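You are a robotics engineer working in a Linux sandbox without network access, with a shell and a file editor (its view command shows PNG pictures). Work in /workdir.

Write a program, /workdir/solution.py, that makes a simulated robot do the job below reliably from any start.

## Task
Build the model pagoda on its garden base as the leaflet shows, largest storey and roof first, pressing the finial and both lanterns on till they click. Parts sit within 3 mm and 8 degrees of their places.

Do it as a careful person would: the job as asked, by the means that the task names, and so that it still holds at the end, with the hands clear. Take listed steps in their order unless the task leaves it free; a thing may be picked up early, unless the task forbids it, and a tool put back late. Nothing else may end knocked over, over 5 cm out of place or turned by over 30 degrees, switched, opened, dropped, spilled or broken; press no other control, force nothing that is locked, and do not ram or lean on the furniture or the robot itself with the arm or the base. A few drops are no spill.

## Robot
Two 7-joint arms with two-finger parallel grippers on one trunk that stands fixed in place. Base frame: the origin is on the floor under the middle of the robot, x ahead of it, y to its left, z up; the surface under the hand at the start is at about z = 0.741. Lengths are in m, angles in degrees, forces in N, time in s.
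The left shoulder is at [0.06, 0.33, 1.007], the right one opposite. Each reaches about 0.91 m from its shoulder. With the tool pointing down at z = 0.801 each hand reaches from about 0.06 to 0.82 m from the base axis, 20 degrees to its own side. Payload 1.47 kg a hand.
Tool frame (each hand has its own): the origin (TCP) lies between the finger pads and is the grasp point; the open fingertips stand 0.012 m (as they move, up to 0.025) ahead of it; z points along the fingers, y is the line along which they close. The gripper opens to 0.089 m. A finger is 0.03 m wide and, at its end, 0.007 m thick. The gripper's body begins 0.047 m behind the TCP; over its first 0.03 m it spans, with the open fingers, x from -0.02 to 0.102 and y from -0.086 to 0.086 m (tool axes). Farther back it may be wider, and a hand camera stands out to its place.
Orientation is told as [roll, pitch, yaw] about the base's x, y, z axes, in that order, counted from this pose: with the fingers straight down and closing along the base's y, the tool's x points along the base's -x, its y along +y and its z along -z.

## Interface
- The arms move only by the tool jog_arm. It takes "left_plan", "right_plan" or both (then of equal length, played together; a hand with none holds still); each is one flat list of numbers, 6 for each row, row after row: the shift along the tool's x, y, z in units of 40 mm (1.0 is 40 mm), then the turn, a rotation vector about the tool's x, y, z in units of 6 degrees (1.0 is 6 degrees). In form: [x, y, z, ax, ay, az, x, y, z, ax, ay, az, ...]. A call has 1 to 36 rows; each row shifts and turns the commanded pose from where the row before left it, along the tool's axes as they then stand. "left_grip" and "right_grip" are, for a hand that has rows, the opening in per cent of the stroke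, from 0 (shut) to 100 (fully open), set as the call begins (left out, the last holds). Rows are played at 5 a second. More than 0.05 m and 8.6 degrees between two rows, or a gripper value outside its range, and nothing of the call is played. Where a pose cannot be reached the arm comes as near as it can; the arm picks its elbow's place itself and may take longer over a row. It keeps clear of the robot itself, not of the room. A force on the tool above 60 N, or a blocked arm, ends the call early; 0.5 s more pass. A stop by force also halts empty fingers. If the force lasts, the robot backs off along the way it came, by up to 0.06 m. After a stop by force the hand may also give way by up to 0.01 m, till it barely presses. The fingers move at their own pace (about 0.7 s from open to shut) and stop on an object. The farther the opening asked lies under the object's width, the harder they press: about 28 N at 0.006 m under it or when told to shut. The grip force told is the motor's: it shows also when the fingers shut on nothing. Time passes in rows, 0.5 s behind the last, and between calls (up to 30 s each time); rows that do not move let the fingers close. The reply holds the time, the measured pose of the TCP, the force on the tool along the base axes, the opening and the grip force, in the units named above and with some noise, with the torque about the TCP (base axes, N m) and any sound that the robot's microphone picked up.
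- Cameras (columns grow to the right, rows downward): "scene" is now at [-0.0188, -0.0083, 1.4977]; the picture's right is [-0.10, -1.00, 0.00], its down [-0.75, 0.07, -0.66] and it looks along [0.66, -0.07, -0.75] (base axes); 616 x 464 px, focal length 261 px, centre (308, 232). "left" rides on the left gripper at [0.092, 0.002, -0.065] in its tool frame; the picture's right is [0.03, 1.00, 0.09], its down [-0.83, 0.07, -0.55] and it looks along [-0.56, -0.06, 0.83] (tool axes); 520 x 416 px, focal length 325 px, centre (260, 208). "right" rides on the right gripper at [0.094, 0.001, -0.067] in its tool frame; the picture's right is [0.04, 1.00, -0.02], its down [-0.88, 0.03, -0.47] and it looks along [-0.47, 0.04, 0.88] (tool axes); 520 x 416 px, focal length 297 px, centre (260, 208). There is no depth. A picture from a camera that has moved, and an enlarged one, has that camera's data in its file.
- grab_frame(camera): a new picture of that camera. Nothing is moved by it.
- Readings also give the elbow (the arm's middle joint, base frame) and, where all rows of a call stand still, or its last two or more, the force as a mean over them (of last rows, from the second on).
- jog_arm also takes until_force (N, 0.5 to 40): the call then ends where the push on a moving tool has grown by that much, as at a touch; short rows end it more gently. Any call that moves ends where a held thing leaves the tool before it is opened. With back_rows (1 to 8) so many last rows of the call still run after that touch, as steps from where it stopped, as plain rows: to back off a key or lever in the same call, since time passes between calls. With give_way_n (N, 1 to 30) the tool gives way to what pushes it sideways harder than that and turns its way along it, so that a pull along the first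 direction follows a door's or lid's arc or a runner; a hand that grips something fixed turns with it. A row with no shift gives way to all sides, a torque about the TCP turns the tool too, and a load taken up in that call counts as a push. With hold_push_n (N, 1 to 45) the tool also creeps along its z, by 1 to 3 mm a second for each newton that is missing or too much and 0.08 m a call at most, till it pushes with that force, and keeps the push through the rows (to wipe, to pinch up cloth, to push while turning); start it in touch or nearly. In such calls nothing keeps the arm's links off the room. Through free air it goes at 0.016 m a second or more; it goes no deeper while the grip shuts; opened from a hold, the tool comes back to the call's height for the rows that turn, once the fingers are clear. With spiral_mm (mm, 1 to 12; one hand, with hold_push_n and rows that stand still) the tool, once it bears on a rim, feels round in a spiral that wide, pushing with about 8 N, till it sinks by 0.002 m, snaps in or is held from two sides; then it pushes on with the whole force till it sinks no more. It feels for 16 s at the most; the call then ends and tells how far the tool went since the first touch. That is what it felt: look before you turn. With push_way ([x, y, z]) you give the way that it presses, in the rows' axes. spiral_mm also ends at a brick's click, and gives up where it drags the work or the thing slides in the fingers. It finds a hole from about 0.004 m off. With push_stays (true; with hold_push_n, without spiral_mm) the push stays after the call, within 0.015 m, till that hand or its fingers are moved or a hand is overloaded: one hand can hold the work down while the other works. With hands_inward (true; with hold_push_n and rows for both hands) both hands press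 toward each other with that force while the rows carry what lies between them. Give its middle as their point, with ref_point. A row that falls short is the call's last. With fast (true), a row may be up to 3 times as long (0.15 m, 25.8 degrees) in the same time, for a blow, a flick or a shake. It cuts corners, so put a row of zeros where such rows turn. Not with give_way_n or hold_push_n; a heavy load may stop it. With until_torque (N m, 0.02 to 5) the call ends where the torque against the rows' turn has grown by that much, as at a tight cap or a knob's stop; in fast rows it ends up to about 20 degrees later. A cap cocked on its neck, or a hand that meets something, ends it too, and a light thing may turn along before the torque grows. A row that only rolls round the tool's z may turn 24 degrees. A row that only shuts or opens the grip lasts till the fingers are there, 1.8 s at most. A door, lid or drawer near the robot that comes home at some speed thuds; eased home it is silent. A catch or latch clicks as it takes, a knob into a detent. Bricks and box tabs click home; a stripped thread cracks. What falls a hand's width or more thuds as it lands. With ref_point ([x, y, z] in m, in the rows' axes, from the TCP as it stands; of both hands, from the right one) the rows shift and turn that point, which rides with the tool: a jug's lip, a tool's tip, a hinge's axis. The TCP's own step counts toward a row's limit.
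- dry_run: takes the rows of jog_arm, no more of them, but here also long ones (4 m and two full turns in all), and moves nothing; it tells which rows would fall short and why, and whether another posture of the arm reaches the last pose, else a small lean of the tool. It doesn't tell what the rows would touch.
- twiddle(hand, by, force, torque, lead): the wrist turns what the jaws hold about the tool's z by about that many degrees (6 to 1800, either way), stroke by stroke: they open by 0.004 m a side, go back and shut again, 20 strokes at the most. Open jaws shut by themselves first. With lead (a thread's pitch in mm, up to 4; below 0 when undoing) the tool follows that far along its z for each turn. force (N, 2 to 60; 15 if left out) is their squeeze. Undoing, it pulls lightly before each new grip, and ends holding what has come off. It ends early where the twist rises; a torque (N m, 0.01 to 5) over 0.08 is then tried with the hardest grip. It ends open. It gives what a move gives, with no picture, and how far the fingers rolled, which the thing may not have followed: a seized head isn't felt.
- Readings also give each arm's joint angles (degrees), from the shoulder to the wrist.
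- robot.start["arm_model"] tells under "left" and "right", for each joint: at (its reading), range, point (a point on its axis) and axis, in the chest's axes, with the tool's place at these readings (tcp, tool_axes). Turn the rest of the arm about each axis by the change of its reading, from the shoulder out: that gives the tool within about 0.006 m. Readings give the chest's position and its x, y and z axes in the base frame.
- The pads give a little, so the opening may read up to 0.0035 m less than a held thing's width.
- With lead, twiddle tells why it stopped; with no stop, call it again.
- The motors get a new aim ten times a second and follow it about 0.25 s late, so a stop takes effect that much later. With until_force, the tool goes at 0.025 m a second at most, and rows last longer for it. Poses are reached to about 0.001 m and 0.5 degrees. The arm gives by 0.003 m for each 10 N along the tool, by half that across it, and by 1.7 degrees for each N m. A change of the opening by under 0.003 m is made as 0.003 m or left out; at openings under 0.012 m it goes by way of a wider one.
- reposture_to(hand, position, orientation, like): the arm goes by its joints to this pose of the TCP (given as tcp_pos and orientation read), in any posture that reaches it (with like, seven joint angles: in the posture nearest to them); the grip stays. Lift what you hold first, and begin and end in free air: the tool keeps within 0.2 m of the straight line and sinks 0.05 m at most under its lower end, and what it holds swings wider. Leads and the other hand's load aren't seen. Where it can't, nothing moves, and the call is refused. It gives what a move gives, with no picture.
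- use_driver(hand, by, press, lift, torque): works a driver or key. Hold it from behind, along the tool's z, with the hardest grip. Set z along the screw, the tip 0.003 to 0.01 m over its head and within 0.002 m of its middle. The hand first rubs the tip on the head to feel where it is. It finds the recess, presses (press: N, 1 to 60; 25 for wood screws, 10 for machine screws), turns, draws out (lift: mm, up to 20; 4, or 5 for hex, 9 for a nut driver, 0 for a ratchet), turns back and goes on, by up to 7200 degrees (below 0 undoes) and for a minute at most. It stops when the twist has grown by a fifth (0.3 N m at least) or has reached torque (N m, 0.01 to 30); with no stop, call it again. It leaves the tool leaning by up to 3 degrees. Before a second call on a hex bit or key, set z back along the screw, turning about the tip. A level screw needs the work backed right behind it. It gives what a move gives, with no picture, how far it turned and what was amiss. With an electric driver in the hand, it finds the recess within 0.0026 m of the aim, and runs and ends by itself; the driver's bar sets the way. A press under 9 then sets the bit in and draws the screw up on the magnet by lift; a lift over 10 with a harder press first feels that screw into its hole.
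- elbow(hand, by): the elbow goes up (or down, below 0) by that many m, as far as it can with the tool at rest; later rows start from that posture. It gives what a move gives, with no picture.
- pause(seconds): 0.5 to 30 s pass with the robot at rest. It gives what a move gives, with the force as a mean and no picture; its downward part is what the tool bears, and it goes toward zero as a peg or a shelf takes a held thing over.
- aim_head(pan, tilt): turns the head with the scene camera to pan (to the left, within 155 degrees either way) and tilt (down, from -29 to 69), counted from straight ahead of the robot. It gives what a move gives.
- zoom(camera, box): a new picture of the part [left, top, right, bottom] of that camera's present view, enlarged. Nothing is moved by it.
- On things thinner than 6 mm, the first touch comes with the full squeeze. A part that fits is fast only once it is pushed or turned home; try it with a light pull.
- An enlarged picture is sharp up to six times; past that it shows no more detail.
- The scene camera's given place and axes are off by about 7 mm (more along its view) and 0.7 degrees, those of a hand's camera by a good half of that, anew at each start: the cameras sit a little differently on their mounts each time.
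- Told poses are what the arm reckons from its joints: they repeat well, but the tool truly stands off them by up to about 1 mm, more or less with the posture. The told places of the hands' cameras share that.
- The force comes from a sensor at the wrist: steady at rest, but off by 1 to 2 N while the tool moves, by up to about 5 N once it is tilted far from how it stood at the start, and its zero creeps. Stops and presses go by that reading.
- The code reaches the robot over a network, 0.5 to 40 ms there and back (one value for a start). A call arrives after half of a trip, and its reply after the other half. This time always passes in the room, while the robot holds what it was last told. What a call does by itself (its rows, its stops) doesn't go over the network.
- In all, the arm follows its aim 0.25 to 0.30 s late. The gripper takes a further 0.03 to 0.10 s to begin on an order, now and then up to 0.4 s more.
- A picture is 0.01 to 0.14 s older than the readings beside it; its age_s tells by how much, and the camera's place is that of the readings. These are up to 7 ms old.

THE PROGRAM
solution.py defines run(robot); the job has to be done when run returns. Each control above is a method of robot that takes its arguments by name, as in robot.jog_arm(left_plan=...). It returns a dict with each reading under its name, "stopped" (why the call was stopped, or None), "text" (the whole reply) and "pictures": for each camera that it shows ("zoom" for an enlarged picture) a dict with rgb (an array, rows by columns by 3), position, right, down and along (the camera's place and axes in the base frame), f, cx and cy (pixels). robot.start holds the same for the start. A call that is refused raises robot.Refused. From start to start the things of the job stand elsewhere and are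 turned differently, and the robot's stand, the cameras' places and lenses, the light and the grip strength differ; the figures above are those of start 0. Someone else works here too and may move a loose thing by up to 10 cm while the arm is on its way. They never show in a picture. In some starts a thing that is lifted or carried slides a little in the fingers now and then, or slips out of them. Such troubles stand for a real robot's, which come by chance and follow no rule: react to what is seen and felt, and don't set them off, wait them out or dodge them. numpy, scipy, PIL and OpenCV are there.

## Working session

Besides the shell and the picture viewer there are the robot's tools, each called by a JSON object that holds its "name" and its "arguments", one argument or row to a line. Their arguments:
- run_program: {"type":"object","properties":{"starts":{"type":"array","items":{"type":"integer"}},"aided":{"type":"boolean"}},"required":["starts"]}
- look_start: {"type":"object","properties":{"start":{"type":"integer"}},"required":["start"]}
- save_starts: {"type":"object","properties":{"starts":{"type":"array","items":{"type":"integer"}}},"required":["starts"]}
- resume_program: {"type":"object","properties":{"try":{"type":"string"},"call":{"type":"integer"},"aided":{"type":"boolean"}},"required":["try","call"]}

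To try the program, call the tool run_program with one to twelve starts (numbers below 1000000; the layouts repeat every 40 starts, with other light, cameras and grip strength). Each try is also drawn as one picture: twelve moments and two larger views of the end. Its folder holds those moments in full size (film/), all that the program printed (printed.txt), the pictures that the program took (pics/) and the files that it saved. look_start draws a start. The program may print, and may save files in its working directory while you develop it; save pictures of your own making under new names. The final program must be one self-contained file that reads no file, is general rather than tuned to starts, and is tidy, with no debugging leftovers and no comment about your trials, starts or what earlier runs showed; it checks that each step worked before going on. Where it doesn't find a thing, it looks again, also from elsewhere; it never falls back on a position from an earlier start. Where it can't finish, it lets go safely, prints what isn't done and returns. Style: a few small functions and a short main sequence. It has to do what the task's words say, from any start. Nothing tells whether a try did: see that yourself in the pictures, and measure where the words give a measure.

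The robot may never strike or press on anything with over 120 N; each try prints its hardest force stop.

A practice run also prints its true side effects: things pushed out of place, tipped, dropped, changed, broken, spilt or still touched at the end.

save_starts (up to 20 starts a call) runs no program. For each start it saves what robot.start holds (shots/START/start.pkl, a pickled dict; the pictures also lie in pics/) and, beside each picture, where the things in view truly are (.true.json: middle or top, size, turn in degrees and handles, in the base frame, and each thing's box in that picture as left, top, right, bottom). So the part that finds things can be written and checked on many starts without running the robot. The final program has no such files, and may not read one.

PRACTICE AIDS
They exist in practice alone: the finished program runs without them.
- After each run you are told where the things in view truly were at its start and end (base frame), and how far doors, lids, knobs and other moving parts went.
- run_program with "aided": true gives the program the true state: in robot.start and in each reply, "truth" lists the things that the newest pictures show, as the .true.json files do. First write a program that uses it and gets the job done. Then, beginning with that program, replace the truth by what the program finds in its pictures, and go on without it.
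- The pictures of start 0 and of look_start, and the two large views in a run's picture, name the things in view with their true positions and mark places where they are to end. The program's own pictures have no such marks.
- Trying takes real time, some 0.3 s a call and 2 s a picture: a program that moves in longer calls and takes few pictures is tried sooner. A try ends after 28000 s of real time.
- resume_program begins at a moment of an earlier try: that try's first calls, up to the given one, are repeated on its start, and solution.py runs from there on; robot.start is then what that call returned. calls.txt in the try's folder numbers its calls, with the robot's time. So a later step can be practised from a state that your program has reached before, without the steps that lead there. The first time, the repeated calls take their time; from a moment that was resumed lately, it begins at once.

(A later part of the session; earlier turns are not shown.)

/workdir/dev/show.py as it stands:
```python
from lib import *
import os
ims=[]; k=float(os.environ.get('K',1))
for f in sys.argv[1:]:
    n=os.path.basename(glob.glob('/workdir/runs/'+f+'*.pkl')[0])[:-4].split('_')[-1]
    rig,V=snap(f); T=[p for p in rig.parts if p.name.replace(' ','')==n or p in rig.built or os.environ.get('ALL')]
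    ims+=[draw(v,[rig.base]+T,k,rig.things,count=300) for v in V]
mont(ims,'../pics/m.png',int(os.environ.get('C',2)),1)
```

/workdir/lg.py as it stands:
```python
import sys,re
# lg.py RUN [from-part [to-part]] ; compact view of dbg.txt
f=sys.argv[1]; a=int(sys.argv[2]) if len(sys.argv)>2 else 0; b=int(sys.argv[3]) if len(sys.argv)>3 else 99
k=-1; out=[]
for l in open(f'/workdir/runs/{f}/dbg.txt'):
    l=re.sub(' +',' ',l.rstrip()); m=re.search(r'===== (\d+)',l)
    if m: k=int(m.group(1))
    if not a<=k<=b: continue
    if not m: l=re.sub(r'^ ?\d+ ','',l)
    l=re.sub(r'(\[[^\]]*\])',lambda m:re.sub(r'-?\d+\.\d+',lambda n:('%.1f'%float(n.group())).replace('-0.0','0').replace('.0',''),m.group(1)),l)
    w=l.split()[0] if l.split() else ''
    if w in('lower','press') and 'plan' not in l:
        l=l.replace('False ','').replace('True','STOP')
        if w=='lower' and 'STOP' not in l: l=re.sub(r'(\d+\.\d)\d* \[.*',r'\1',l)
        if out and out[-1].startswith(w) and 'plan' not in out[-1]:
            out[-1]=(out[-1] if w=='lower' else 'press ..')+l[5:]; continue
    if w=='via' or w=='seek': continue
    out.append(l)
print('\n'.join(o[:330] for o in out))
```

{"name": "run_program", "arguments": {
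  "starts": [87,98,103,114,43,46,48,49,50,51,53,54],
  "aided": false
}}

```text
start 87: the program ran to its end; ended at 1578 s after 1213 calls; force stops 0; side effects: none; picture: runs/046_start87/film.png
truly, at the start (base frame, m): pagoda storey middle [0.517, -0.23, 0.769], turned -77.0 degrees; pagoda roof middle [0.679, 0.217, 0.76], turned -88.0 degrees; pagoda storey middle [0.521, -0.155, 0.766], turned 68.0 degrees; pagoda roof middle [0.567, 0.269, 0.76], turned 84.0 degrees; pagoda storey middle [0.558, -0.396, 0.766], turned -105.0 degrees; pagoda roof middle [0.566, 0.144, 0.76], turned 171.0 degrees; pagoda storey middle [0.494, -0.297, 0.766], turned 42.0 degrees; pagoda roof middle [0.729, 0.392, 0.758], turned 12.0 degrees; pagoda storey middle [0.604, -0.183, 0.766], turned 118.0 degrees; pagoda roof middle [0.655, 0.089, 0.76], turned -114.0 degrees; heart pillar middle [0.621, -0.412, 0.879], turned -33.0 degrees; spire block middle [0.569, -0.217, 0.756], turned 93.0 degrees; ringed spire middle [0.581, -0.481, 0.762], turned -113.0 degrees; stone stair middle [0.658, -0.201, 0.757], turned -142.0 degrees; spire finial middle [0.636, -0.46, 0.751], turned -130.0 degrees; stone lantern middle [0.662, -0.271, 0.769], turned 20.0 degrees
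truly, at the end (base frame, m): pagoda roof middle [0.642, -0.037, 0.852], turned 85.0 degrees; pagoda roof middle [0.642, -0.037, 0.889], turned 85.0 degrees; pagoda roof middle [0.642, -0.038, 0.925], turned 175.0 degrees; pagoda storey middle [0.641, -0.038, 0.942], turned 86.0 degrees; pagoda roof middle [0.642, -0.037, 0.961], turned -94.0 degrees; spire block middle [0.641, -0.037, 0.968], turned 85.0 degrees; ringed spire middle [0.641, -0.037, 0.992], turned -77.0 degrees; spire finial middle [0.642, -0.037, 1.025], turned -128.0 degrees
truly, parts that move: washers drawer slides from 0 (shut) to 95 (open) mm: 0 at the start, 0 to 0 on the way, 0 at the end; cells drawer slides from 0 (shut) to 95 (open) mm: 0 at the start, 0 to 0 on the way, 0 at the end; spares drawer slides from 0 (shut) to 95 (open) mm: 0 at the start, 0 to 0 on the way, 0 at the end; wind-up radio crank turns from 0 (shut) to 360 (open) degrees: -0 at the start, -0 to -0 on the way, -0 at the end; calculator equals button slides from 0 (shut) to 2 (open) mm: -0 at the start, -0 to -0 on the way, -0 at the end; calculator zero button slides from 0 (shut) to 2 (open) mm: -0 at the start, -0 to -0 on the way, -0 at the end; calculator plus button slides from 0 (shut) to 2 (open) mm: -0 at the start, -0 to -0 on the way, -0 at the end; right pencil drawer slides from 0 (shut) to 300 (open) mm: 0 at the start, 0 to 0 on the way, 0 at the end

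start 98: the simulator could not run this start; take another

start 103: the program ran to its end; ended at 1431 s after 1135 calls; force stops 0; side effects: none; picture: runs/046_start103/film.png
truly, at the start (base frame, m): pagoda storey middle [0.609, -0.175, 0.776], turned 5.0 degrees; pagoda roof middle [0.674, 0.301, 0.767], turned -169.0 degrees; pagoda storey middle [0.642, -0.395, 0.771], turned 2.0 degrees; pagoda roof middle [0.532, 0.347, 0.767], turned -130.0 degrees; pagoda storey middle [0.609, -0.109, 0.773], turned 89.0 degrees; pagoda roof middle [0.68, 0.164, 0.767], turned 7.0 degrees; pagoda storey middle [0.585, -0.236, 0.773], turned 88.0 degrees; pagoda roof middle [0.546, 0.222, 0.767], turned 174.0 degrees; pagoda storey middle [0.667, -0.092, 0.773], turned 132.0 degrees; pagoda roof middle [0.65, 0.447, 0.767], turned -21.0 degrees; heart pillar middle [0.768, -0.342, 0.888], turned -130.0 degrees; spire block middle [0.668, -0.144, 0.763], turned -8.0 degrees; ringed spire middle [0.773, -0.227, 0.776], turned -154.0 degrees; stone stair middle [0.797, -0.394, 0.756], turned -39.0 degrees; spire finial middle [0.694, -0.321, 0.764], turned 165.0 degrees; stone lantern middle [0.751, -0.152, 0.776], turned 104.0 degrees
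truly, at the end (base frame, m): pagoda roof middle [0.689, 0.04, 0.824], turned -174.0 degrees; pagoda roof middle [0.689, 0.04, 0.861], turned -84.0 degrees; pagoda roof middle [0.689, 0.039, 0.898], turned 6.0 degrees; pagoda roof middle [0.69, 0.04, 0.935], turned -174.0 degrees; pagoda storey middle [0.69, 0.04, 0.952], turned 96.0 degrees; pagoda roof middle [0.69, 0.04, 0.972], turned 96.0 degrees; spire block middle [0.69, 0.04, 0.979], turned -84.0 degrees; ringed spire middle [0.689, 0.041, 1.004], turned -127.0 degrees; spire finial middle [0.689, 0.041, 1.037], turned -153.0 degrees; stone lantern middle [0.604, 0.078, 0.789], turned 135.0 degrees
truly, parts that move: wind-up radio crank turns from 0 (shut) to 360 (open) degrees: -0 at the start, -0 to -0 on the way, -0 at the end; calculator plus button slides from 0 (shut) to 2 (open) mm: -0 at the start, -0 to -0 on the way, -0 at the end; ultrasonic cleaner lid turns from 0 (shut) to 100 (open) degrees: -0 at the start, -0 to -0 on the way, -0 at the end; right pencil drawer slides from 0 (shut) to 300 (open) mm: 0 at the start, 0 to 0 on the way, 0 at the end; calculator equals button slides from 0 (shut) to 2 (open) mm: -0 at the start, -0 to -0 on the way, -0 at the end; calculator minus button slides from 0 (shut) to 2 (open) mm: -0 at the start, -0 to -0 on the way, -0 at the end; top desk drawer slides from 0 (shut) to 364 (open) mm: 0 at the start, 0 to 0 on the way, 0 at the end; calculator zero button slides from 0 (shut) to 2 (open) mm: -0 at the start, -0 to -0 on the way, -0 at the end

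start 114: the program ran to its end; ended at 1556 s after 1192 calls; force stops 0; side effects: none; picture: runs/046_start114/film.png
truly, at the start (base frame, m): pagoda storey middle [0.605, -0.109, 0.769], turned 36.0 degrees; pagoda roof middle [0.544, 0.431, 0.759], turned 97.0 degrees; pagoda storey middle [0.603, -0.265, 0.765], turned -24.0 degrees; pagoda roof middle [0.678, 0.256, 0.759], turned 88.0 degrees; pagoda storey middle [0.576, -0.024, 0.765], turned 0.0 degrees; pagoda roof middle [0.663, 0.384, 0.759], turned 155.0 degrees; pagoda storey middle [0.589, -0.183, 0.765], turned -136.0 degrees; pagoda roof middle [0.557, 0.314, 0.759], turned 94.0 degrees; pagoda storey middle [0.676, -0.014, 0.765], turned -115.0 degrees; pagoda roof middle [0.67, 0.497, 0.759], turned 154.0 degrees; heart pillar middle [0.761, -0.273, 0.883], turned -128.0 degrees; spire block middle [0.683, -0.077, 0.755], turned -121.0 degrees; ringed spire middle [0.769, 0.15, 0.761], turned -80.0 degrees; stone stair middle [0.601, -0.317, 0.756], turned 176.0 degrees; spire finial middle [0.721, -0.228, 0.756], turned 56.0 degrees; stone lantern middle [0.729, -0.086, 0.768], turned 101.0 degrees
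truly, at the end (base frame, m): pagoda roof middle [0.683, 0.116, 0.818], turned 96.0 degrees; pagoda roof middle [0.684, 0.116, 0.855], turned 96.0 degrees; pagoda roof middle [0.683, 0.116, 0.893], turned -174.0 degrees; pagoda roof middle [0.684, 0.117, 0.931], turned 96.0 degrees; pagoda storey middle [0.683, 0.117, 0.949], turned -84.0 degrees; pagoda roof middle [0.684, 0.117, 0.969], turned -174.0 degrees; spire block middle [0.684, 0.117, 0.976], turned -85.0 degrees; ringed spire middle [0.684, 0.117, 1.002], turned -91.0 degrees; spire finial middle [0.684, 0.117, 1.036], turned -138.0 degrees; stone lantern middle [0.597, 0.157, 0.782], turned 102.0 degrees
truly, parts that move: right pencil drawer slides from 0 (shut) to 300 (open) mm: 0 at the start, 0 to 0 on the way, 0 at the end; washers drawer slides from 0 (shut) to 95 (open) mm: 0 at the start, 0 to 0 on the way, 0 at the end; calculator clear button slides from 0 (shut) to 2 (open) mm: -0 at the start, -0 to -0 on the way, -0 at the end; calculator zero button slides from 0 (shut) to 2 (open) mm: -0 at the start, -0 to -0 on the way, -0 at the end; wind-up radio crank turns from 0 (shut) to 360 (open) degrees: -0 at the start, -0 to -0 on the way, -0 at the end; wind-up radio mode switch slides from 0 (shut) to 16 (open) mm: 0 at the start, 0 to 0 on the way, 0 at the end; calculator equals button slides from 0 (shut) to 2 (open) mm: -0 at the start, -0 to -0 on the way, -0 at the end; spares drawer slides from 0 (shut) to 95 (open) mm: 0 at the start, 0 to 0 on the way, 0 at the end

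start 43: the program ran to its end; ended at 1344 s after 1092 calls; force stops 0; side effects: none; picture: runs/046_start43/film.png
truly, at the start (base frame, m): pagoda storey middle [0.508, -0.098, 0.776], turned -3.0 degrees; pagoda roof middle [0.49, 0.447, 0.767], turned 104.0 degrees; pagoda storey middle [0.515, 0.003, 0.773], turned -120.0 degrees; pagoda roof middle [0.618, 0.272, 0.767], turned 106.0 degrees; pagoda storey middle [0.547, -0.254, 0.773], turned -104.0 degrees; pagoda roof middle [0.481, 0.315, 0.767], turned -85.0 degrees; pagoda storey middle [0.536, -0.158, 0.773], turned -156.0 degrees; pagoda roof middle [0.608, 0.394, 0.767], turned -37.0 degrees; pagoda storey middle [0.581, 0.014, 0.773], turned 171.0 degrees; pagoda roof middle [0.579, 0.527, 0.767], turned -44.0 degrees; heart pillar middle [0.69, -0.288, 0.892], turned -36.0 degrees; spire block middle [0.597, -0.055, 0.762], turned -113.0 degrees; ringed spire middle [0.464, 0.063, 0.776], turned 13.0 degrees; stone stair middle [0.653, 0.04, 0.763], turned -170.0 degrees; spire finial middle [0.649, -0.264, 0.763], turned -128.0 degrees; stone lantern middle [0.693, -0.097, 0.766], turned 63.0 degrees
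truly, at the end (base frame, m): pagoda roof middle [0.615, 0.131, 0.826], turned 96.0 degrees; pagoda roof middle [0.615, 0.131, 0.864], turned 96.0 degrees; pagoda roof middle [0.616, 0.131, 0.902], turned -84.0 degrees; pagoda roof middle [0.616, 0.131, 0.94], turned 6.0 degrees; pagoda storey middle [0.615, 0.132, 0.958], turned -84.0 degrees; pagoda roof middle [0.616, 0.132, 0.979], turned -84.0 degrees; spire block middle [0.616, 0.132, 0.986], turned -84.0 degrees; ringed spire middle [0.616, 0.131, 1.012], turned 25.0 degrees; spire finial middle [0.615, 0.132, 1.046], turned -152.0 degrees; stone lantern middle [0.526, 0.172, 0.789], turned -31.0 degrees
truly, parts that move: washers drawer slides from 0 (shut) to 95 (open) mm: 0 at the start, 0 to 0 on the way, 0 at the end; cells drawer slides from 0 (shut) to 95 (open) mm: -0 at the start, -0 to -0 on the way, -0 at the end; spares drawer slides from 0 (shut) to 95 (open) mm: 0 at the start, 0 to 0 on the way, 0 at the end; fuses drawer slides from 0 (shut) to 95 (open) mm: -0 at the start, -0 to -0 on the way, -0 at the end; wind-up radio crank turns from 0 (shut) to 360 (open) degrees: -0 at the start, -0 to -0 on the way, -0 at the end

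start 46: the program ran to its end; ended at 681 s after 510 calls; force stops 0; side effects: none; picture: runs/046_start46/film.png
truly, at the start (base frame, m): pagoda storey middle [0.475, -0.308, 0.759], turned 144.0 degrees; pagoda roof middle [0.645, 0.126, 0.749], turned -175.0 degrees; pagoda storey middle [0.508, -0.223, 0.755], turned 161.0 degrees; pagoda roof middle [0.64, 0.015, 0.749], turned 2.0 degrees; pagoda storey middle [0.464, -0.449, 0.755], turned -116.0 degrees; pagoda roof middle [0.489, 0.073, 0.749], turned -37.0 degrees; pagoda storey middle [0.47, -0.387, 0.755], turned -97.0 degrees; pagoda roof middle [0.523, 0.191, 0.749], turned 9.0 degrees; pagoda storey middle [0.57, -0.235, 0.755], turned 161.0 degrees; pagoda roof middle [0.656, 0.256, 0.749], turned 152.0 degrees; heart pillar middle [0.592, -0.509, 0.869], turned -68.0 degrees; spire block middle [0.551, -0.339, 0.745], turned 84.0 degrees; ringed spire middle [0.432, -0.497, 0.758], turned 137.0 degrees; stone stair middle [0.53, -0.496, 0.746], turned 118.0 degrees; spire finial middle [0.566, -0.434, 0.751], turned -44.0 degrees; stone lantern middle [0.605, -0.351, 0.758], turned -39.0 degrees
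truly, at the end (base frame, m): pagoda roof middle [0.608, -0.12, 0.806], turned 176.0 degrees; pagoda storey middle [0.608, -0.12, 0.823], turned 176.0 degrees; pagoda roof middle [0.607, -0.12, 0.842], turned -4.0 degrees; pagoda storey middle [0.464, -0.449, 0.755], turned -116.0 degrees; pagoda roof middle [0.489, 0.073, 0.749], turned -37.0 degrees; pagoda storey middle [0.47, -0.387, 0.755], turned -97.0 degrees; pagoda storey middle [0.57, -0.235, 0.755], turned 161.0 degrees; ringed spire middle [0.432, -0.497, 0.758], turned 137.0 degrees; stone stair middle [0.561, -0.118, 0.756], turned -94.0 degrees; stone lantern middle [0.531, -0.068, 0.771], turned -21.0 degrees; stone lantern middle [0.525, -0.162, 0.771], turned 34.0 degrees; green craft board middle [0.568, -0.118, 0.75], turned -94.0 degrees; garden base middle [0.587, -0.119, 0.754], turned -94.0 degrees; calculator plus button middle [0.751, -0.021, 0.748], slid to -0.0 (shut 0.0, open 0.002); calculator equals button middle [0.753, 0.006, 0.748], slid to -0.0 (shut 0.0, open 0.002); calculator minus button middle [0.776, -0.022, 0.748], slid to -0.0 (shut 0.0, open 0.002)
truly, parts that move: calculator plus button slides from 0 (shut) to 2 (open) mm: -0 at the start, -0 to -0 on the way, -0 at the end; calculator equals button slides from 0 (shut) to 2 (open) mm: -0 at the start, -0 to -0 on the way, -0 at the end; calculator minus button slides from 0 (shut) to 2 (open) mm: -0 at the start, -0 to -0 on the way, -0 at the end

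start 48: the program ran to its end; ended at 1779 s after 1353 calls; force stops 0; side effects: pg storey4 on the floor; picture: runs/046_start48/film.png
truly, at the start (base frame, m): pagoda storey middle [0.512, -0.244, 0.772], turned -20.0 degrees; pagoda roof middle [0.677, 0.216, 0.763], turned 98.0 degrees; pagoda storey middle [0.498, -0.393, 0.768], turned 159.0 degrees; pagoda roof middle [0.55, 0.297, 0.763], turned -36.0 degrees; pagoda storey middle [0.547, -0.152, 0.768], turned 164.0 degrees; pagoda roof middle [0.687, 0.086, 0.763], turned 103.0 degrees; pagoda storey middle [0.527, -0.308, 0.768], turned -8.0 degrees; pagoda roof middle [0.553, 0.138, 0.763], turned 77.0 degrees; pagoda storey middle [0.599, -0.166, 0.768], turned -134.0 degrees; pagoda roof middle [0.7, 0.332, 0.763], turned -163.0 degrees; heart pillar middle [0.657, -0.436, 0.884], turned -19.0 degrees; spire block middle [0.591, -0.221, 0.758], turned 18.0 degrees; ringed spire middle [0.668, -0.153, 0.772], turned 31.0 degrees; stone stair middle [0.619, -0.439, 0.759], turned 116.0 degrees; stone lantern middle [0.658, -0.256, 0.771], turned -159.0 degrees; stone lantern middle [0.645, -0.368, 0.762], turned 22.0 degrees
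truly, at the end (base frame, m): pagoda storey middle [0.341, -0.738, 0.021], turned 57.0 degrees; pagoda roof middle [0.7, 0.332, 0.763], turned -163.0 degrees; wind-up radio crank middle [0.717, 0.475, 0.844], turned to -0.0 degrees (shut 0.0, open 360.0)
truly, parts that move: spares drawer slides from 0 (shut) to 95 (open) mm: 0 at the start, 0 to 0 on the way, 0 at the end; wind-up radio crank turns from 0 (shut) to 360 (open) degrees: -0 at the start, -0 to -0 on the way, -0 at the end

start 49: the program ran to its end; ended at 1384 s after 1077 calls; force stops 0; side effects: none; picture: runs/046_start49/film.png
truly, at the start (base frame, m): pagoda storey middle [0.493, -0.207, 0.776], turned 42.0 degrees; pagoda roof middle [0.629, 0.173, 0.766], turned -4.0 degrees; pagoda storey middle [0.47, -0.288, 0.772], turned -165.0 degrees; pagoda roof middle [0.508, 0.126, 0.766], turned -87.0 degrees; pagoda storey middle [0.52, -0.474, 0.772], turned -76.0 degrees; pagoda roof middle [0.51, 0.259, 0.766], turned 93.0 degrees; pagoda storey middle [0.475, -0.356, 0.772], turned -146.0 degrees; pagoda roof middle [0.631, 0.053, 0.766], turned -29.0 degrees; pagoda storey middle [0.563, -0.197, 0.772], turned 45.0 degrees; pagoda roof middle [0.658, 0.367, 0.763], turned 98.0 degrees; heart pillar middle [0.63, -0.469, 0.888], turned -106.0 degrees; spire block middle [0.573, -0.258, 0.762], turned -42.0 degrees; ringed spire middle [0.427, -0.492, 0.768], turned 142.0 degrees; stone stair middle [0.615, -0.518, 0.759], turned -115.0 degrees; spire finial middle [0.65, -0.512, 0.755], turned -97.0 degrees; stone lantern middle [0.655, -0.289, 0.775], turned -22.0 degrees
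truly, at the end (base frame, m): pagoda roof middle [0.603, -0.08, 0.861], turned -91.0 degrees; pagoda roof middle [0.603, -0.081, 0.898], turned 88.0 degrees; pagoda roof middle [0.603, -0.081, 0.935], turned -92.0 degrees; pagoda storey middle [0.604, -0.081, 0.953], turned 88.0 degrees; pagoda roof middle [0.604, -0.081, 0.972], turned -2.0 degrees; spire block middle [0.604, -0.081, 0.98], turned -92.0 degrees; ringed spire middle [0.604, -0.081, 1.005], turned -134.0 degrees; spire finial middle [0.604, -0.081, 1.038], turned -88.0 degrees
truly, parts that move: wind-up radio crank turns from 0 (shut) to 360 (open) degrees: -0 at the start, -0 to -0 on the way, -0 at the end; washers drawer slides from 0 (shut) to 95 (open) mm: 0 at the start, 0 to 0 on the way, 0 at the end; spares drawer slides from 0 (shut) to 95 (open) mm: 0 at the start, 0 to 0 on the way, 0 at the end

start 50: the program ran to its end; ended at 1342 s after 1066 calls; force stops 0; side effects: none; picture: runs/046_start50/film.png
truly, at the start (base frame, m): pagoda storey middle [0.576, -0.215, 0.776], turned 110.0 degrees; pagoda roof middle [0.695, 0.243, 0.767], turned -173.0 degrees; pagoda storey middle [0.607, -0.401, 0.773], turned 22.0 degrees; pagoda roof middle [0.697, 0.114, 0.767], turned -89.0 degrees; pagoda storey middle [0.597, -0.141, 0.773], turned -40.0 degrees; pagoda roof middle [0.575, 0.263, 0.767], turned -96.0 degrees; pagoda storey middle [0.583, -0.299, 0.773], turned 17.0 degrees; pagoda roof middle [0.579, 0.151, 0.767], turned 156.0 degrees; pagoda storey middle [0.649, -0.159, 0.773], turned -100.0 degrees; pagoda roof middle [0.735, 0.355, 0.767], turned -99.0 degrees; heart pillar middle [0.743, -0.41, 0.889], turned 60.0 degrees; spire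 block middle [0.684, -0.208, 0.763], turned -168.0 degrees; ringed spire middle [0.531, -0.19, 0.769], turned -77.0 degrees; stone stair middle [0.671, -0.402, 0.764], turned -172.0 degrees; spire finial middle [0.654, -0.369, 0.769], turned -167.0 degrees; stone lantern middle [0.738, -0.265, 0.776], turned -146.0 degrees
truly, at the end (base frame, m): pagoda roof middle [0.691, -0.024, 0.899], turned -88.0 degrees; pagoda roof middle [0.691, -0.024, 0.936], turned 92.0 degrees; pagoda storey middle [0.692, -0.024, 0.953], turned -88.0 degrees; pagoda roof middle [0.692, -0.024, 0.973], turned -88.0 degrees; spire block middle [0.691, -0.024, 0.98], turned -178.0 degrees; ringed spire middle [0.691, -0.025, 1.005], turned -74.0 degrees; spire finial middle [0.692, -0.024, 1.038], turned -105.0 degrees
truly, parts that move: wind-up radio crank turns from 0 (shut) to 360 (open) degrees: -0 at the start, -0 to -0 on the way, -0 at the end

start 51: the program ran to its end; ended at 2016 s after 1427 calls; force stops 0; side effects: none; picture: runs/046_start51/film.png
truly, at the start (base frame, m): pagoda storey middle [0.544, -0.361, 0.763], turned -151.0 degrees; pagoda roof middle [0.576, 0.234, 0.754], turned 92.0 degrees; pagoda storey middle [0.481, -0.214, 0.76], turned 114.0 degrees; pagoda roof middle [0.585, 0.118, 0.754], turned 89.0 degrees; pagoda storey middle [0.494, -0.123, 0.76], turned -70.0 degrees; pagoda roof middle [0.464, 0.282, 0.754], turned 67.0 degrees; pagoda storey middle [0.503, -0.303, 0.76], turned 142.0 degrees; pagoda roof middle [0.573, 0.34, 0.754], turned -179.0 degrees; pagoda storey middle [0.548, -0.116, 0.76], turned -177.0 degrees; pagoda roof middle [0.477, 0.167, 0.754], turned 102.0 degrees; heart pillar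 middle [0.655, -0.382, 0.872], turned -96.0 degrees; spire block middle [0.577, -0.181, 0.75], turned 175.0 degrees; ringed spire middle [0.476, -0.391, 0.763], turned -75.0 degrees; stone stair middle [0.657, -0.226, 0.751], turned 157.0 degrees; spire finial middle [0.628, -0.369, 0.751], turned 5.0 degrees; stone lantern middle [0.619, -0.226, 0.753], turned -39.0 degrees
truly, at the end (base frame, m): ringed spire middle [0.476, -0.391, 0.763], turned -75.0 degrees; wind-up radio crank middle [0.567, 0.5, 0.836], turned to -0.0 degrees (shut 0.0, open 360.0); bunch of keys middle [0.43, 0.51, 0.74], turned 10.0 degrees; wind-up radio mode switch middle [0.531, 0.506, 0.768], slid to 0.0 (shut 0.0, open 0.016); wind-up radio middle [0.563, 0.532, 0.779], turned -83.0 degrees
truly, parts that move: wind-up radio crank turns from 0 (shut) to 360 (open) degrees: -0 at the start, -0 to -0 on the way, -0 at the end; left pencil drawer slides from 0 (shut) to 300 (open) mm: 49.8 at the start, 49.8 to 49.8 on the way, 49.8 at the end; wind-up radio mode switch slides from 0 (shut) to 16 (open) mm: 0 at the start, 0 to 0 on the way, 0 at the end; washers drawer slides from 0 (shut) to 95 (open) mm: 0 at the start, 0 to 0 on the way, 0 at the end

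start 53: the program ran to its end; ended at 1330 s after 1056 calls; force stops 0; side effects: none; picture: runs/046_start53/film.png
truly, at the start (base frame, m): pagoda storey middle [0.475, -0.326, 0.771], turned 101.0 degrees; pagoda roof middle [0.664, 0.12, 0.762], turned 180.0 degrees; pagoda storey middle [0.518, -0.231, 0.768], turned 11.0 degrees; pagoda roof middle [0.655, 0.003, 0.762], turned 175.0 degrees; pagoda storey middle [0.474, -0.457, 0.768], turned 164.0 degrees; pagoda roof middle [0.547, 0.072, 0.762], turned 82.0 degrees; pagoda storey middle [0.483, -0.395, 0.768], turned 97.0 degrees; pagoda roof middle [0.555, 0.179, 0.762], turned 74.0 degrees; pagoda storey middle [0.576, -0.246, 0.768], turned 8.0 degrees; pagoda roof middle [0.688, 0.264, 0.762], turned 30.0 degrees; heart pillar middle [0.611, -0.505, 0.881], turned -15.0 degrees; spire block middle [0.553, -0.288, 0.758], turned 65.0 degrees; ringed spire middle [0.539, -0.46, 0.771], turned 27.0 degrees; stone stair middle [0.663, -0.302, 0.759], turned 71.0 degrees; spire finial middle [0.551, -0.498, 0.759], turned -122.0 degrees; stone lantern middle [0.609, -0.336, 0.771], turned 26.0 degrees
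truly, at the end (base frame, m): pagoda roof middle [0.617, -0.124, 0.818], turned 174.0 degrees; pagoda roof middle [0.617, -0.124, 0.855], turned 174.0 degrees; pagoda roof middle [0.617, -0.125, 0.891], turned -6.0 degrees; pagoda roof middle [0.618, -0.124, 0.927], turned -6.0 degrees; pagoda storey middle [0.618, -0.125, 0.944], turned -6.0 degrees; pagoda roof middle [0.618, -0.125, 0.963], turned -6.0 degrees; spire block middle [0.618, -0.124, 0.97], turned 85.0 degrees; ringed spire middle [0.618, -0.125, 0.995], turned 58.0 degrees; spire finial middle [0.618, -0.125, 1.027], turned -145.0 degrees; stone lantern middle [0.543, -0.069, 0.784], turned 45.0 degrees; washers drawer middle [0.497, -0.82, 1.088], slid to 0.0 (shut 0.0, open 0.095); cells drawer middle [0.497, -0.82, 1.147], slid to 0.0 (shut 0.0, open 0.095); spares drawer middle [0.497, -0.82, 1.029], slid to 0.0 (shut 0.0, open 0.095)
truly, parts that move: wind-up radio crank turns from 0 (shut) to 360 (open) degrees: -0 at the start, -0 to -0 on the way, -0 at the end; washers drawer slides from 0 (shut) to 95 (open) mm: 0 at the start, 0 to 0 on the way, 0 at the end; cells drawer slides from 0 (shut) to 95 (open) mm: 0 at the start, 0 to 0 on the way, 0 at the end; spares drawer slides from 0 (shut) to 95 (open) mm: 0 at the start, 0 to 0 on the way, 0 at the end

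start 54: the program ran to its end; ended at 661 s after 356 calls; force stops 0; side effects: none; picture: runs/046_start54/film.png
truly, at the start (base frame, m): pagoda storey middle [0.57, -0.292, 0.776], turned -86.0 degrees; pagoda roof middle [0.703, 0.151, 0.767], turned 79.0 degrees; pagoda storey middle [0.567, -0.215, 0.773], turned 44.0 degrees; pagoda roof middle [0.674, 0.034, 0.767], turned 81.0 degrees; pagoda storey middle [0.555, -0.454, 0.773], turned -86.0 degrees; pagoda roof middle [0.595, 0.211, 0.767], turned -180.0 degrees; pagoda storey middle [0.562, -0.375, 0.773], turned 77.0 degrees; pagoda roof middle [0.549, 0.091, 0.767], turned -37.0 degrees; pagoda storey middle [0.636, -0.247, 0.773], turned -116.0 degrees; pagoda roof middle [0.684, 0.268, 0.767], turned -78.0 degrees; heart pillar middle [0.692, -0.493, 0.888], turned -93.0 degrees; spire block middle [0.652, -0.294, 0.763], turned -164.0 degrees; ringed spire middle [0.675, -0.213, 0.776], turned -174.0 degrees; stone stair middle [0.539, -0.136, 0.764], turned 107.0 degrees; spire finial middle [0.718, -0.551, 0.756], turned -157.0 degrees; stone lantern middle [0.693, -0.329, 0.775], turned -96.0 degrees
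truly, at the end (base frame, m): pagoda storey middle [0.57, -0.292, 0.776], turned -86.0 degrees; pagoda roof middle [0.703, 0.151, 0.767], turned 79.0 degrees; pagoda storey middle [0.567, -0.215, 0.773], turned 44.0 degrees; pagoda roof middle [0.674, 0.034, 0.767], turned 81.0 degrees; pagoda roof middle [0.595, 0.211, 0.767], turned -180.0 degrees; pagoda roof middle [0.549, 0.091, 0.767], turned -37.0 degrees; pagoda storey middle [0.636, -0.247, 0.773], turned -116.0 degrees; pagoda roof middle [0.684, 0.268, 0.767], turned -78.0 degrees; spire block middle [0.652, -0.294, 0.763], turned -164.0 degrees; ringed spire middle [0.675, -0.213, 0.776], turned -174.0 degrees; stone stair middle [0.539, -0.136, 0.764], turned 107.0 degrees; stone lantern middle [0.598, -0.055, 0.789], turned -82.0 degrees
```

```bash
cd /workdir; cat sm.sh; N=12 W=150 sh sm.sh 046; ls runs/046_start98 2>/dev/null | tail -5; tail -5 runs/046_start98/dbg.txt
```

```text
for d in /workdir/runs/$1_*; do r=$(basename $d); echo "--- $r"; python3 /workdir/lg.py $r | grep -E "=====|TROUBLE|STOP|OTHER|refused|~~|gone|jumped|Error|done|pop|thud|VERDICT|ENDED" | grep -v "lantern \[.*\] 1$" | awk '/=====/{h=$3" "$4" "$5; next}{print (h?"["h"] ":"") $0; h=""}' | cut -c1-${W:-140} | uniq -c | sed 's/^ *1 //' | head -${N:-25}; done
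--- 046_start103
[0 left lantern] lower STOP [-0.1 -0.3] 4.601 [-0.9 0.2 -0.2] [0.5 0.5] 1.8
[4 roof 1] lower STOP [-0.3 -0.1] 4.115 [0.6 0.3 -0.7] STOP [0.6 -0.6] 5.202 [0.4 0.3 -0.3] [0.3 0.8] 0.8
[14 spire block] TROUBLE the fingers met something on their way to the spire block
[16 finial call] done 1431.400 calls 1135 built 17
--- 046_start114
[2 stair call] refused left <697.3 53.0 849.4 y-82.1 t177.0> [32.3 61.8 -2.5 43.9 -11.7 58.8 -137.5] [24.4 57.2 0 49.4 -2.7 74.9 -57] reposture_to was
[8 roof 3] TROUBLE the roof 3 is no longer where it was
[16 finial call] done 1556.000 calls 1192 built 17
--- 046_start43
[0 left lantern] jumped [0.4 0.5]
[1 right lantern] lower STOP [0.5 0.3] 5.146 [0.5 0.2 -0.4] [-0.2 -0.2] 1.7
[2 stair call] TROUBLE the stair is no longer where it was
[8 roof 3] OTHER POSTURE [-46.6 14 3.8 136.3 61.4 70.6 -89.1] [2 -0.7 0 135.5 0.1 45.4 7.1] [-15.3 -0.6 17.3 135.4 0.7 45.5 6.8]
[16 finial call] done 1344.200 calls 1092 built 17
--- 046_start46
[7 storey 3] TROUBLE the left arm finds no free way
      6 TROUBLE the left arm finds no free way
ENDED the left arm finds no free way
done 680.700 calls 510 built 7
--- 046_start48
[1 right lantern] lower STOP [-0.5 0.2] 4.324 [-0.4 -0.9 -0.6] STOP [-0.3 0.3] 4.324 [-0.7 -0.6 -0.5] [0.5 -0.1] 1.4
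[2 stair call] TROUBLE the right arm cannot reach there
TROUBLE the stair is no longer where it was
[3 storey 1] TROUBLE the fingers do not hold the storey 1 as they should
jumped [0.3 0.6]
[9 storey 4] OTHER POSTURE [4 -7.1 -0.5 154.6 -1.3 12.6 2] [28.1 2.4 -3.3 143 -32.3 43.3 43.1] [10.3 2.4 14.5 143 -33.1 43.6 43.9]
!! 796 reposture_to [[heard thud, thud]] stopped (right hand): the held thing left the tool; the commanded pose is now the measured one
TROUBLE the right arm did not get where it should: stopped (right hand): the held thing left the tool; the commanded pose is now the measured one
      6 TROUBLE the storey 4 is not to be found
ENDED the storey 4 is not to be found
done 1779.000 calls 1353 built 9
--- 046_start49
[0 left lantern] lower STOP [-0.2 -0.2] 1.746 [0.2 0.1 0.3]
[1 right lantern] refused right <502.3 -137.0 1031.9 y28.5 t120.0> [3.7 36 -4.4 89 -20.2 70.5 -49] [30.3 -19.1 -16 157.8 -27.9 -20 15.2] reposture_to 
OTHER POSTURE [3.7 36 -4.4 89 -20.2 70.5 -49] [30.3 -19.1 -16 157.8 -27.9 -20 15.2] [41.1 -20.6 -21.4 159.1 -9.7 -19.3 -1.1]
[16 finial call] done 1384.200 calls 1077 built 17
--- 046_start50
[2 stair call] lower STOP [0.4 1] 4.045 [-3.2 -1.1 1.5] [0.1 0.2] 2.0
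[5 storey 2] OTHER POSTURE [-10.7 3.8 -5.7 135.6 25.1 44.4 -8.3] [-43.1 0.2 13.7 136.6 73.5 63.4 -70.7] [-19.1 0 -10.2 136.7 73.6 63.2 -70.8]
[16 finial call] done 1341.900 calls 1066 built 17
--- 046_start51
[1 right lantern] refused right <588.3 71.1 902.1 y-5.1 t139.7> [59.6 8.9 -14.5 131.8 96.7 -28.2 -62.1] [36.1 26.3 -4 103.2 59.2 32 -11.8] reposture_t
[13 pillar call] !! 876 reposture_to [[heard thud]] stopped (right hand): the held thing left the tool; the commanded pose is now the measured one
TROUBLE the right arm did not get where it should: stopped (right hand): the held thing left the tool; the commanded pose is now the measured one
      6 TROUBLE the pillar is not to be found
ENDED the pillar is not to be found
done 2016.300 calls 1427 built 13
--- 046_start53
[2 stair call] lower STOP [0.2 0.3] 3.866 [-0.6 1.1 0.4] STOP [0.3 0] 5.098 [-1.1 1.1 0.3] [0.5 0.2] 0.6
[3 storey 1] lower STOP [0.5 0] 1.733 [-0.5 0.8 0.1] STOP [0.2 -0.3] 1.434 [-0.7 1.1 0] [-0.6 0.6] 1.1
[9 storey 4] OTHER POSTURE [21.5 5.6 -8.7 136 -29.6 58.2 35.2] [-8.7 -0.6 0 134.1 -0.2 46.5 -15.2] [8.5 -0.5 -17.2 134 -0.6 46.6 -14.7]
[16 finial call] done 1329.800 calls 1056 built 17
--- 046_start54
[1 right lantern] TROUBLE there is no room to grip the right lantern
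      6 TROUBLE there is no room to grip the right lantern
ENDED there is no room to grip the right lantern
done 660.800 calls 356 built 1
--- 046_start87
[0 left lantern] lower STOP [-0.4 -0.1] 4.797 [-0.8 0.2 -0.1] STOP [0.4 0.6] 4.476 [-0.6 0.3 -0.1] [0 -0.2] 1.7
[1 right lantern] refused right <606.5 -306.7 835.5 y-6.9 t145.6> [25.7 4.6 -19.2 130.7 -82.3 33.7 124.3] [1.1 17.3 -7.7 129.3 -77 -3.7 78.8] repostur
refused right <666.8 -52.9 902.9 y-12.8 t142.0> [36.5 8.2 -17.8 131.3 83.6 -15.6 -64] [22 28.9 -4.6 97.6 52.7 40.4 -8.3] reposture_to was refused: it 
lower STOP [0 -0.4] 4.995 [-0.6 0.3 0.7] STOP [0.1 -0.2] 4.778 [-1 0.2 0.5] STOP [0.3 -0.2] 4.695 [-0.3 0.5 0.1] [0.9 0.3] 1.2
[2 stair call] lower STOP [0.6 0.4] 4.112 [-0.5 0.2 0.1] [0.4 0.3] 1.2
jumped [0.4 0.5]
[10 roof 4] refused left <642.5 -32.5 1023.9 y85.8 t169.9> [17.3 49.7 0.5 42 2.6 87.5 21.6] [27.6 48.9 2.8 37.1 7 89.8 115.3] reposture_to was refused
[13 pillar call] jumped [0.4 0.6]
TROUBLE the fingers met something on their way to the pillar
[16 finial call] done 1578.100 calls 1213 built 17tail: cannot open 'runs/046_start98/dbg.txt' for reading: No such file or directory
```

```bash
cd /workdir && python3 lg.py 046_start46 | tail -22 | cut -c1-170; echo; n=$(grep -n "thud" runs/046_start48/dbg.txt | head -1 | cut -d: -f1); sed -n "$((n-8)),+12p" runs/046_start48/dbg.txt | cut -c1-190; grep -E "^79[3-6] " runs/046_start48/moves.txt | cut -c1-220; sed -n 788,798p runs/046_start48/calls.txt; echo;  n=$(grep -n "thud" runs/046_start51/dbg.txt | head -1 | cut -d: -f1); sed -n "$((n-6)),+20p" runs/046_start51/dbg.txt | cut -c1-190; sed -n 870,878p runs/046_start51/calls.txt; echo; python3 lg.py 046_start54 | sed -n '/===== 1/,+24p' | cut -c1-170; cat dev/slips.py | head -30
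```

```text
1275 ===== 6 roof 2 call 449 t 598.200
inspect roof 2 0.617 <638.1 14.5 740.0 y2.6 t0.2>
plan roof 2 1.017 [1 1] [1.7 1]
move roof 2 right 1.017 tool <0.0 0.0 34.7 y0.0 t180.0> to <605.9 -119.6 833.2 y-3.9 t0.0>
hover 0.457 <637.8 15.9 740.5 y2.6 t0.3> <638.7 14.7 810.1 y2.7 t179.7>
down [-0.2 -0.1 -0.5 1 -0.9 -1.9]
gripped 46.318 46.000 27.2000 [-0.9 -0.7 1.1]
tight route 0.750
watch 0.453 off [-0.3 -0.5 24.8 -0.3 -0.1 0.2] moved [-0.2 0.6 0.4 -0.1 0.1 0] support [0.2 0.1 0.4 0.3]
watch 0.483 off [-0.1 -0.1 4.8 0.3 0 0.2] moved [-0.2 -0.1 -0.4 0.1 -0.1 -0.1] support [0.2 0.1 0.3 0.1]
lower [-0.4 0.3] 0.3
watch 0.558 off [-0.1 -0.1 -0.1 -0.2 0.4 -0.1] moved [0.4 -0.3 -0.1 -0.4 0.3 -0.4] support [0.2 0.1 0.3 0.3]
1371 ===== 7 storey 3 call 507 t 666.400
TROUBLE the left arm finds no free way
TROUBLE the left arm finds no free way
TROUBLE the left arm finds no free way
TROUBLE the left arm finds no free way
TROUBLE the left arm finds no free way
TROUBLE the left arm finds no free way
TROUBLE the left arm finds no free way
ENDED the left arm finds no free way
done 680.700 calls 510 built 7

1909 ===== 9 storey 4 call 774 t 992.200
1919 OTHER POSTURE [4.00 -7.10 -0.50 154.60 -1.30 12.60 2.00] [28.09 2.37 -3.27 142.97 -32.30 43.31 43.13] [10.30 2.40 14.50 143.00 -33.10 43.60 43.90]
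1923 inspect storey 4 0.491 <528.3 -306.9 753.7 y82.1 t0.3>
1926   plan storey 4 0.699 [1.00 0.42] [1.03 0.68]
1926 move storey 4 right 0.699 tool <0.0 -0.0 39.2 y-90.0 t180.0> to <653.3 -44.7 897.5 y85.6 t0.0>
1935   hover 0.509 <528.4 -307.1 753.8 y82.0 t0.3> <528.4 -307.0 835.5 y-7.7 t179.6>
1938   down [-0.35 -0.18 -0.32 0.60 0.83 4.23]
1942   gripped 35.562 35.500 16.2000 [-0.20 -0.70 -1.90]
1951    !! 796 reposture_to [[heard thud, thud]] stopped (right hand): the held thing left the tool; the commanded pose is now the measured one
1951 mishap the right arm did not get where it should: stopped (right hand): the held thing left the tool; the commanded pose is now the measured one 28.700 <552.3 -76.0 956.4 y85.1 t0.2>
1953 TROUBLE the right arm did not get where it should: stopped (right hand): the held thing left the tool; the commanded pose is now the measured one
1977   seek [552.26 -76.05 753.65] [storey 4 <545.1 -89.0 784.7 y-117.5 t90.0>] [0.05]
1978   seek [484.48 437.76 753.54] [storey 4 <482.5 426.0 785.9 y85.3 t170.8>] [0.11]
795 right [[3.3, 9.7, -0.5, 127.2, 0.5, 42.8, 10.6], [12.9, 4.9, 4.1, 115.2, -0.2, 59.5, 25.3], [11.6, 4.9, 5.5, 115.2, -0.3, 59.6, 25.3], [-0.4, -0.9, -1.6]] 
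796 right [[11.6, 4.9, 5.5, 115.2, -0.3, 59.6, 25.3], [29.0, 18.5, 1.3, 86.0, -0.4, 75.4, 35.0], [25.1, 15.1, 2.3, 93.2, -0.4, 71.6, 32.6], [0.2, 1.5, -2.5]] 
788 1013.0 s reposture_to
789 1014.0 s pause
790 1014.0 s grab_frame
791 1014.1 s zoom
792 1018.1 s jog_arm
793 1019.9 s jog_arm
794 1022.6 s jog_arm
795 1024.7 s reposture_to
796 1026.0 s reposture_to
797 1027.4 s jog_arm
798 1029.2 s jog_arm

2243 inspect pillar 0.577 <654.8 -381.8 744.0 y18.0 t0.2>
2249   plan pillar 0.456 [inf 0.40] [0.45 0.44]
2249 move pillar right 0.456 tool <-4.6 2.6 244.3 y-30.0 t150.0> to <586.4 -10.8 757.0 y65.1 t0.0>
2260   hover 0.491 <654.1 -382.0 744.3 y18.0 t0.1> <650.1 -380.6 1049.3 y-12.1 t150.0>
2265   down [1.29 -0.51 0.28 -2.39 1.99 3.09]
2267   gripped 4.635 4.400 25.9000 [-0.90 -0.40 0.70]
2276    !! 876 reposture_to [[heard thud]] stopped (right hand): the held thing left the tool; the commanded pose is now the measured one
2276 mishap the right arm did not get where it should: stopped (right hand): the held thing left the tool; the commanded pose is now the measured one 0.000 <612.8 -60.6 995.4 y53.9 t0.7>
2279 TROUBLE the right arm did not get where it should: stopped (right hand): the held thing left the tool; the commanded pose is now the measured one
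2318   seek [614.47 -60.34 744.05] [pillar <678.3 -23.9 741.9 y-51.6 t89.7>] [0.08]
2320   seek [602.36 -651.89 743.97] [pillar <633.1 -621.0 746.8 y-83.8 t89.5>] [0.05]
2324   seek [572.11 475.88 744.11] [pillar <663.2 276.8 745.8 y-65.5 t90.3>] [0.09]
2328   seek [440.53 510.33 744.14] [pillar <546.4 458.7 741.1 y58.0 t89.7>] [0.05]
2332   seek [408.82 -327.79 744.04] [pillar <402.7 -173.6 743.2 y106.7 t90.7>] [0.16]
2337   seek [433.98 -24.36 744.07] [pillar <408.9 199.1 748.1 y98.4 t91.6>] [0.12]
2342   seek [402.90 324.26 744.12] [pillar <349.2 405.7 755.8 y98.4 t92.9>] [0.20]
2346   seek [680.88 -586.66 743.96] [pillar <769.6 -645.5 756.0 y-101.0 t93.5>] [0.06]
2346 survey [pillar] missing [pillar]
2399   seek [614.47 -60.34 744.05] [pillar <700.8 -226.4 742.4 y-72.7 t90.9>] [0.14]
2406   seek [600.58 -631.97 743.97] [pillar <673.2 -597.5 747.1 y94.9 t90.7>] [0.06]
2415   seek [572.11 475.88 744.11] [pillar <514.7 593.4 746.1 y125.3 t92.1>] [0.07]
870 1145.0 s zoom
871 1150.5 s jog_arm
872 1151.7 s jog_arm
873 1154.4 s jog_arm
874 1155.6 s reposture_to
875 1157.0 s reposture_to
876 1158.2 s jog_arm
877 1160.3 s jog_arm
878 1162.6 s reposture_to

 836 ===== 1 right lantern call 196 t 260.200
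inspect right lantern 0.526 <754.5 -506.4 757.4 y94.8 t86.0>
plan right lantern inf [inf inf] [0.4 0.4]
trial inf room -1.298 37.972
trial inf room -1.407 37.959
trial 8.123 room 0.425 [-39.7 18]
rescue [inf inf 8.1]
nudge right lantern 8.123 <736.5 -531.6 776.1 y-48.6 t140.6> [1 18 0]
tight route 1
hover 0.427 <754.4 -506.2 757.2 y94.8 t86.0> <729.2 -537.9 816.1 y-48.6 t141.0>
down [-0.1 0.1 -0.5 -6.1 0.4 -0.1]
nudged [1.3 17.9 0.1] [-2.9 0.8 0.4]
inspect right lantern 0.468 <756.9 -498.9 758.1 y90.1 t87.2>
plan right lantern inf [inf inf] [0.4 0.4]
trial inf room -2.016 38.226
trial inf room -0.923 38.140
trial 2.988 room 3.168 [-31.7 81]
rescue [inf inf 3]
nudge right lantern 2.988 <741.7 -505.2 780.7 y-160.0 t137.9> [4.4 80.9 0]
hover 0.349 <757.0 -498.7 757.9 y90.1 t87.2> <737.3 -496.4 815.6 y-160.1 t137.8>
down [0.6 -0.5 -0.5 0.3 2.6 -0.3]
nudged [2.4 28.2 -0.7] [1.3 1.4 0.8]
inspect right lantern 0.484 <758.2 -475.1 758.0 y90.7 t87.2>
plan right lantern inf [inf inf] [0.4 0.4]
trial inf room -0.586 38.322
import glob,re
for f in sorted(glob.glob('/workdir/runs/*/dbg.txt')):
    n=0; out=[]; part=''; last=''
    for l in open(f):
        w=l.split()
        if len(w)<2: continue
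        if w[1]=='move': part=' '.join(w[2:4])
        if w[1]=='gripped': n+=1
        if ('left the tool' in l and 'snap' not in last and 'lantern [' not in last and 'press' not in last) or 'thud' in l: out.append(f'{n}:{part}:{w[3]}'+(':thud' if 'thud' in l else ''))
        if w[1]=='jumped': out.append(f'{n}:{part}:jump')
        last=l
    if n: print(f.split('/')[-2],n,*out)
```

```bash
cd /workdir/dev; ls ../runs/046_start51/*survey*.pkl | head -4; K=0.55 C=2 python3 show.py 046_start51/$(ls ../runs/046_start51/*survey*.pkl | sed -n 3p | xargs basename | cut -c1-4); ls ../runs/046_start51/film; ls ../runs/046_start51/pics | grep scene | tail -3
```

```text
../runs/046_start51/s001_survey_finial.pkl
../runs/046_start51/s075_survey_finial.pkl
../runs/046_start51/s076_survey_finial.pkl
../runs/046_start51/s077_survey_finial.pkl
00_0s.png
01_40s.png
02_90s.png
03_137s.png
04_248s.png
05_453s.png
06_693s.png
07_854s.png
08_1054s.png
09_1351s.png
10_1733s.png
11_2016s.png
118_scene.png
1490_scene.json
1490_scene.png
```

View /workdir/pics/m.png

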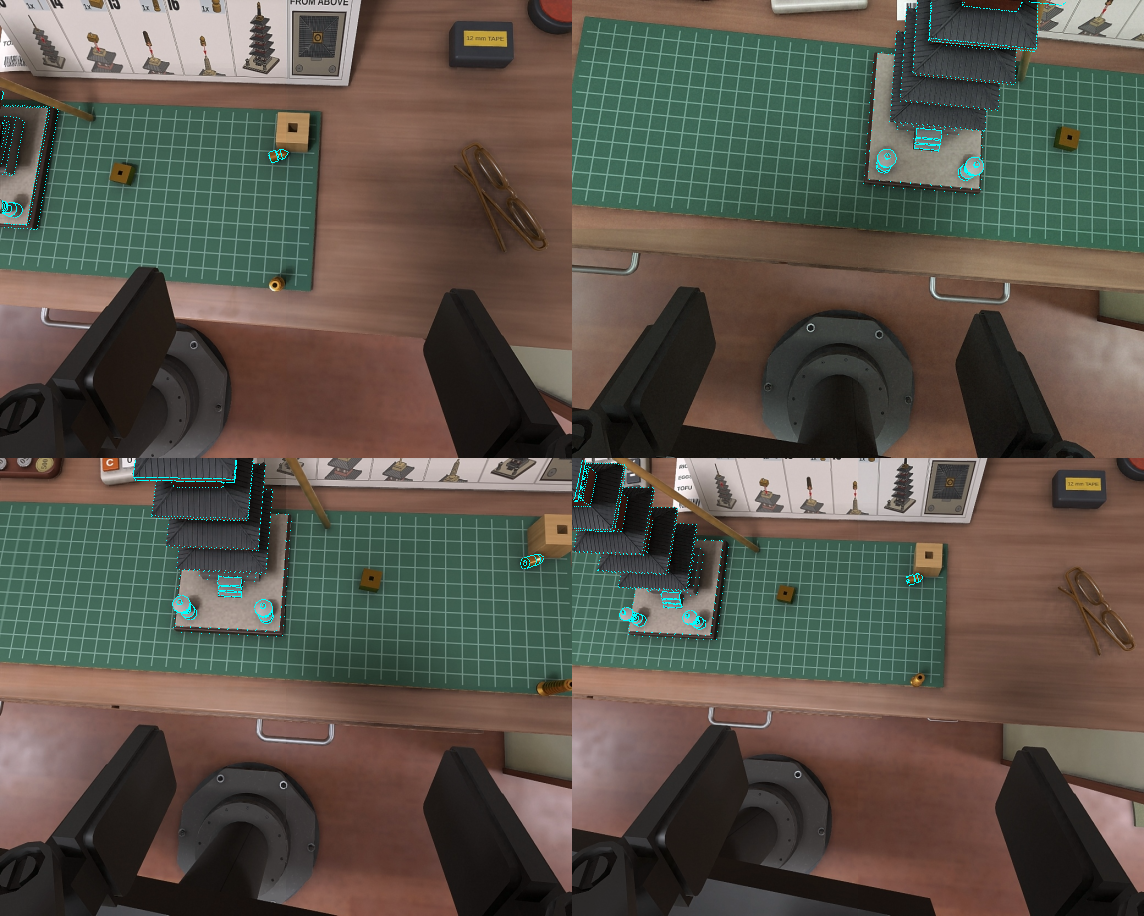

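```bash
cd /workdir && python3 - <<'E'
import glob,re
n=0
for f in sorted(glob.glob('runs/0[34]*/dbg.txt')):
    L=open(f).read().split('\n'); m=re.findall(r'built (\d+)',''.join(L[-3:]))
    if not m or int(f[5:8]) in (37,40,41,42,43,44): continue
    n+=1; part=''
    for i,l in enumerate(L):
        w=l.split()
        if len(w)>2 and w[1]=='move': part=' '.join(w[2:4])
        if len(w)>2 and w[1]=='mishap' and 'dropped' not in l and ('left the tool' in l or 'do not hold' in l):
            z=re.findall(r'<([-\d.]+) ([-\d.]+) ([-\d.]+)',l)[-1]
            print(f[5:-8],part,'flight' if 'did not get' in l else 'grip/lift',z[2],'built',m[-1])
print(n)
E
```

```text
033_start22 roof 5 flight 828.5 built 17
033_start25 right lantern grip/lift 813.1 built 4
033_start27 roof 2 flight 830.2 built 5
033_start27 roof 2 grip/lift 867.3 built 5
036_start16 right lantern grip/lift 783.5 built 17
036_start28 right lantern grip/lift 785.5 built 17
036_start32 storey 1 grip/lift 779.8 built 17
036_start32 spire block grip/lift 794.5 built 17
038_start10 roof 2 grip/lift 798.4 built 17
038_start11 finial right grip/lift 771.6 built 17
038_start36 roof 4 grip/lift 792.1 built 17
038_start6 right lantern grip/lift 740.1 built 17
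038_start6 right lantern flight 832.2 built 17
038_start6 roof 5 grip/lift 944.4 built 17
038_start7 roof 3 flight 942.6 built 8
038_start9 finial right grip/lift 755.9 built 17
039_start1 roof 5 flight 920.5 built 17
039_start12 spire block grip/lift 767.1 built 17
039_start18 right lantern grip/lift 802.1 built 4
039_start18 roof 1 grip/lift 833.7 built 4
039_start29 spire block grip/lift 790.2 built 17
039_start31 finial right grip/lift 1049.5 built 16
039_start38 left lantern flight 827.8 built 17
045_start74 storey 2 grip/lift 815.4 built 5
045_start74 storey 2 grip/lift 817.0 built 5
046_start48 storey 1 grip/lift 804.2 built 9
046_start48 storey 4 flight 956.4 built 9
046_start51 pillar right flight 995.4 built 13
72
```

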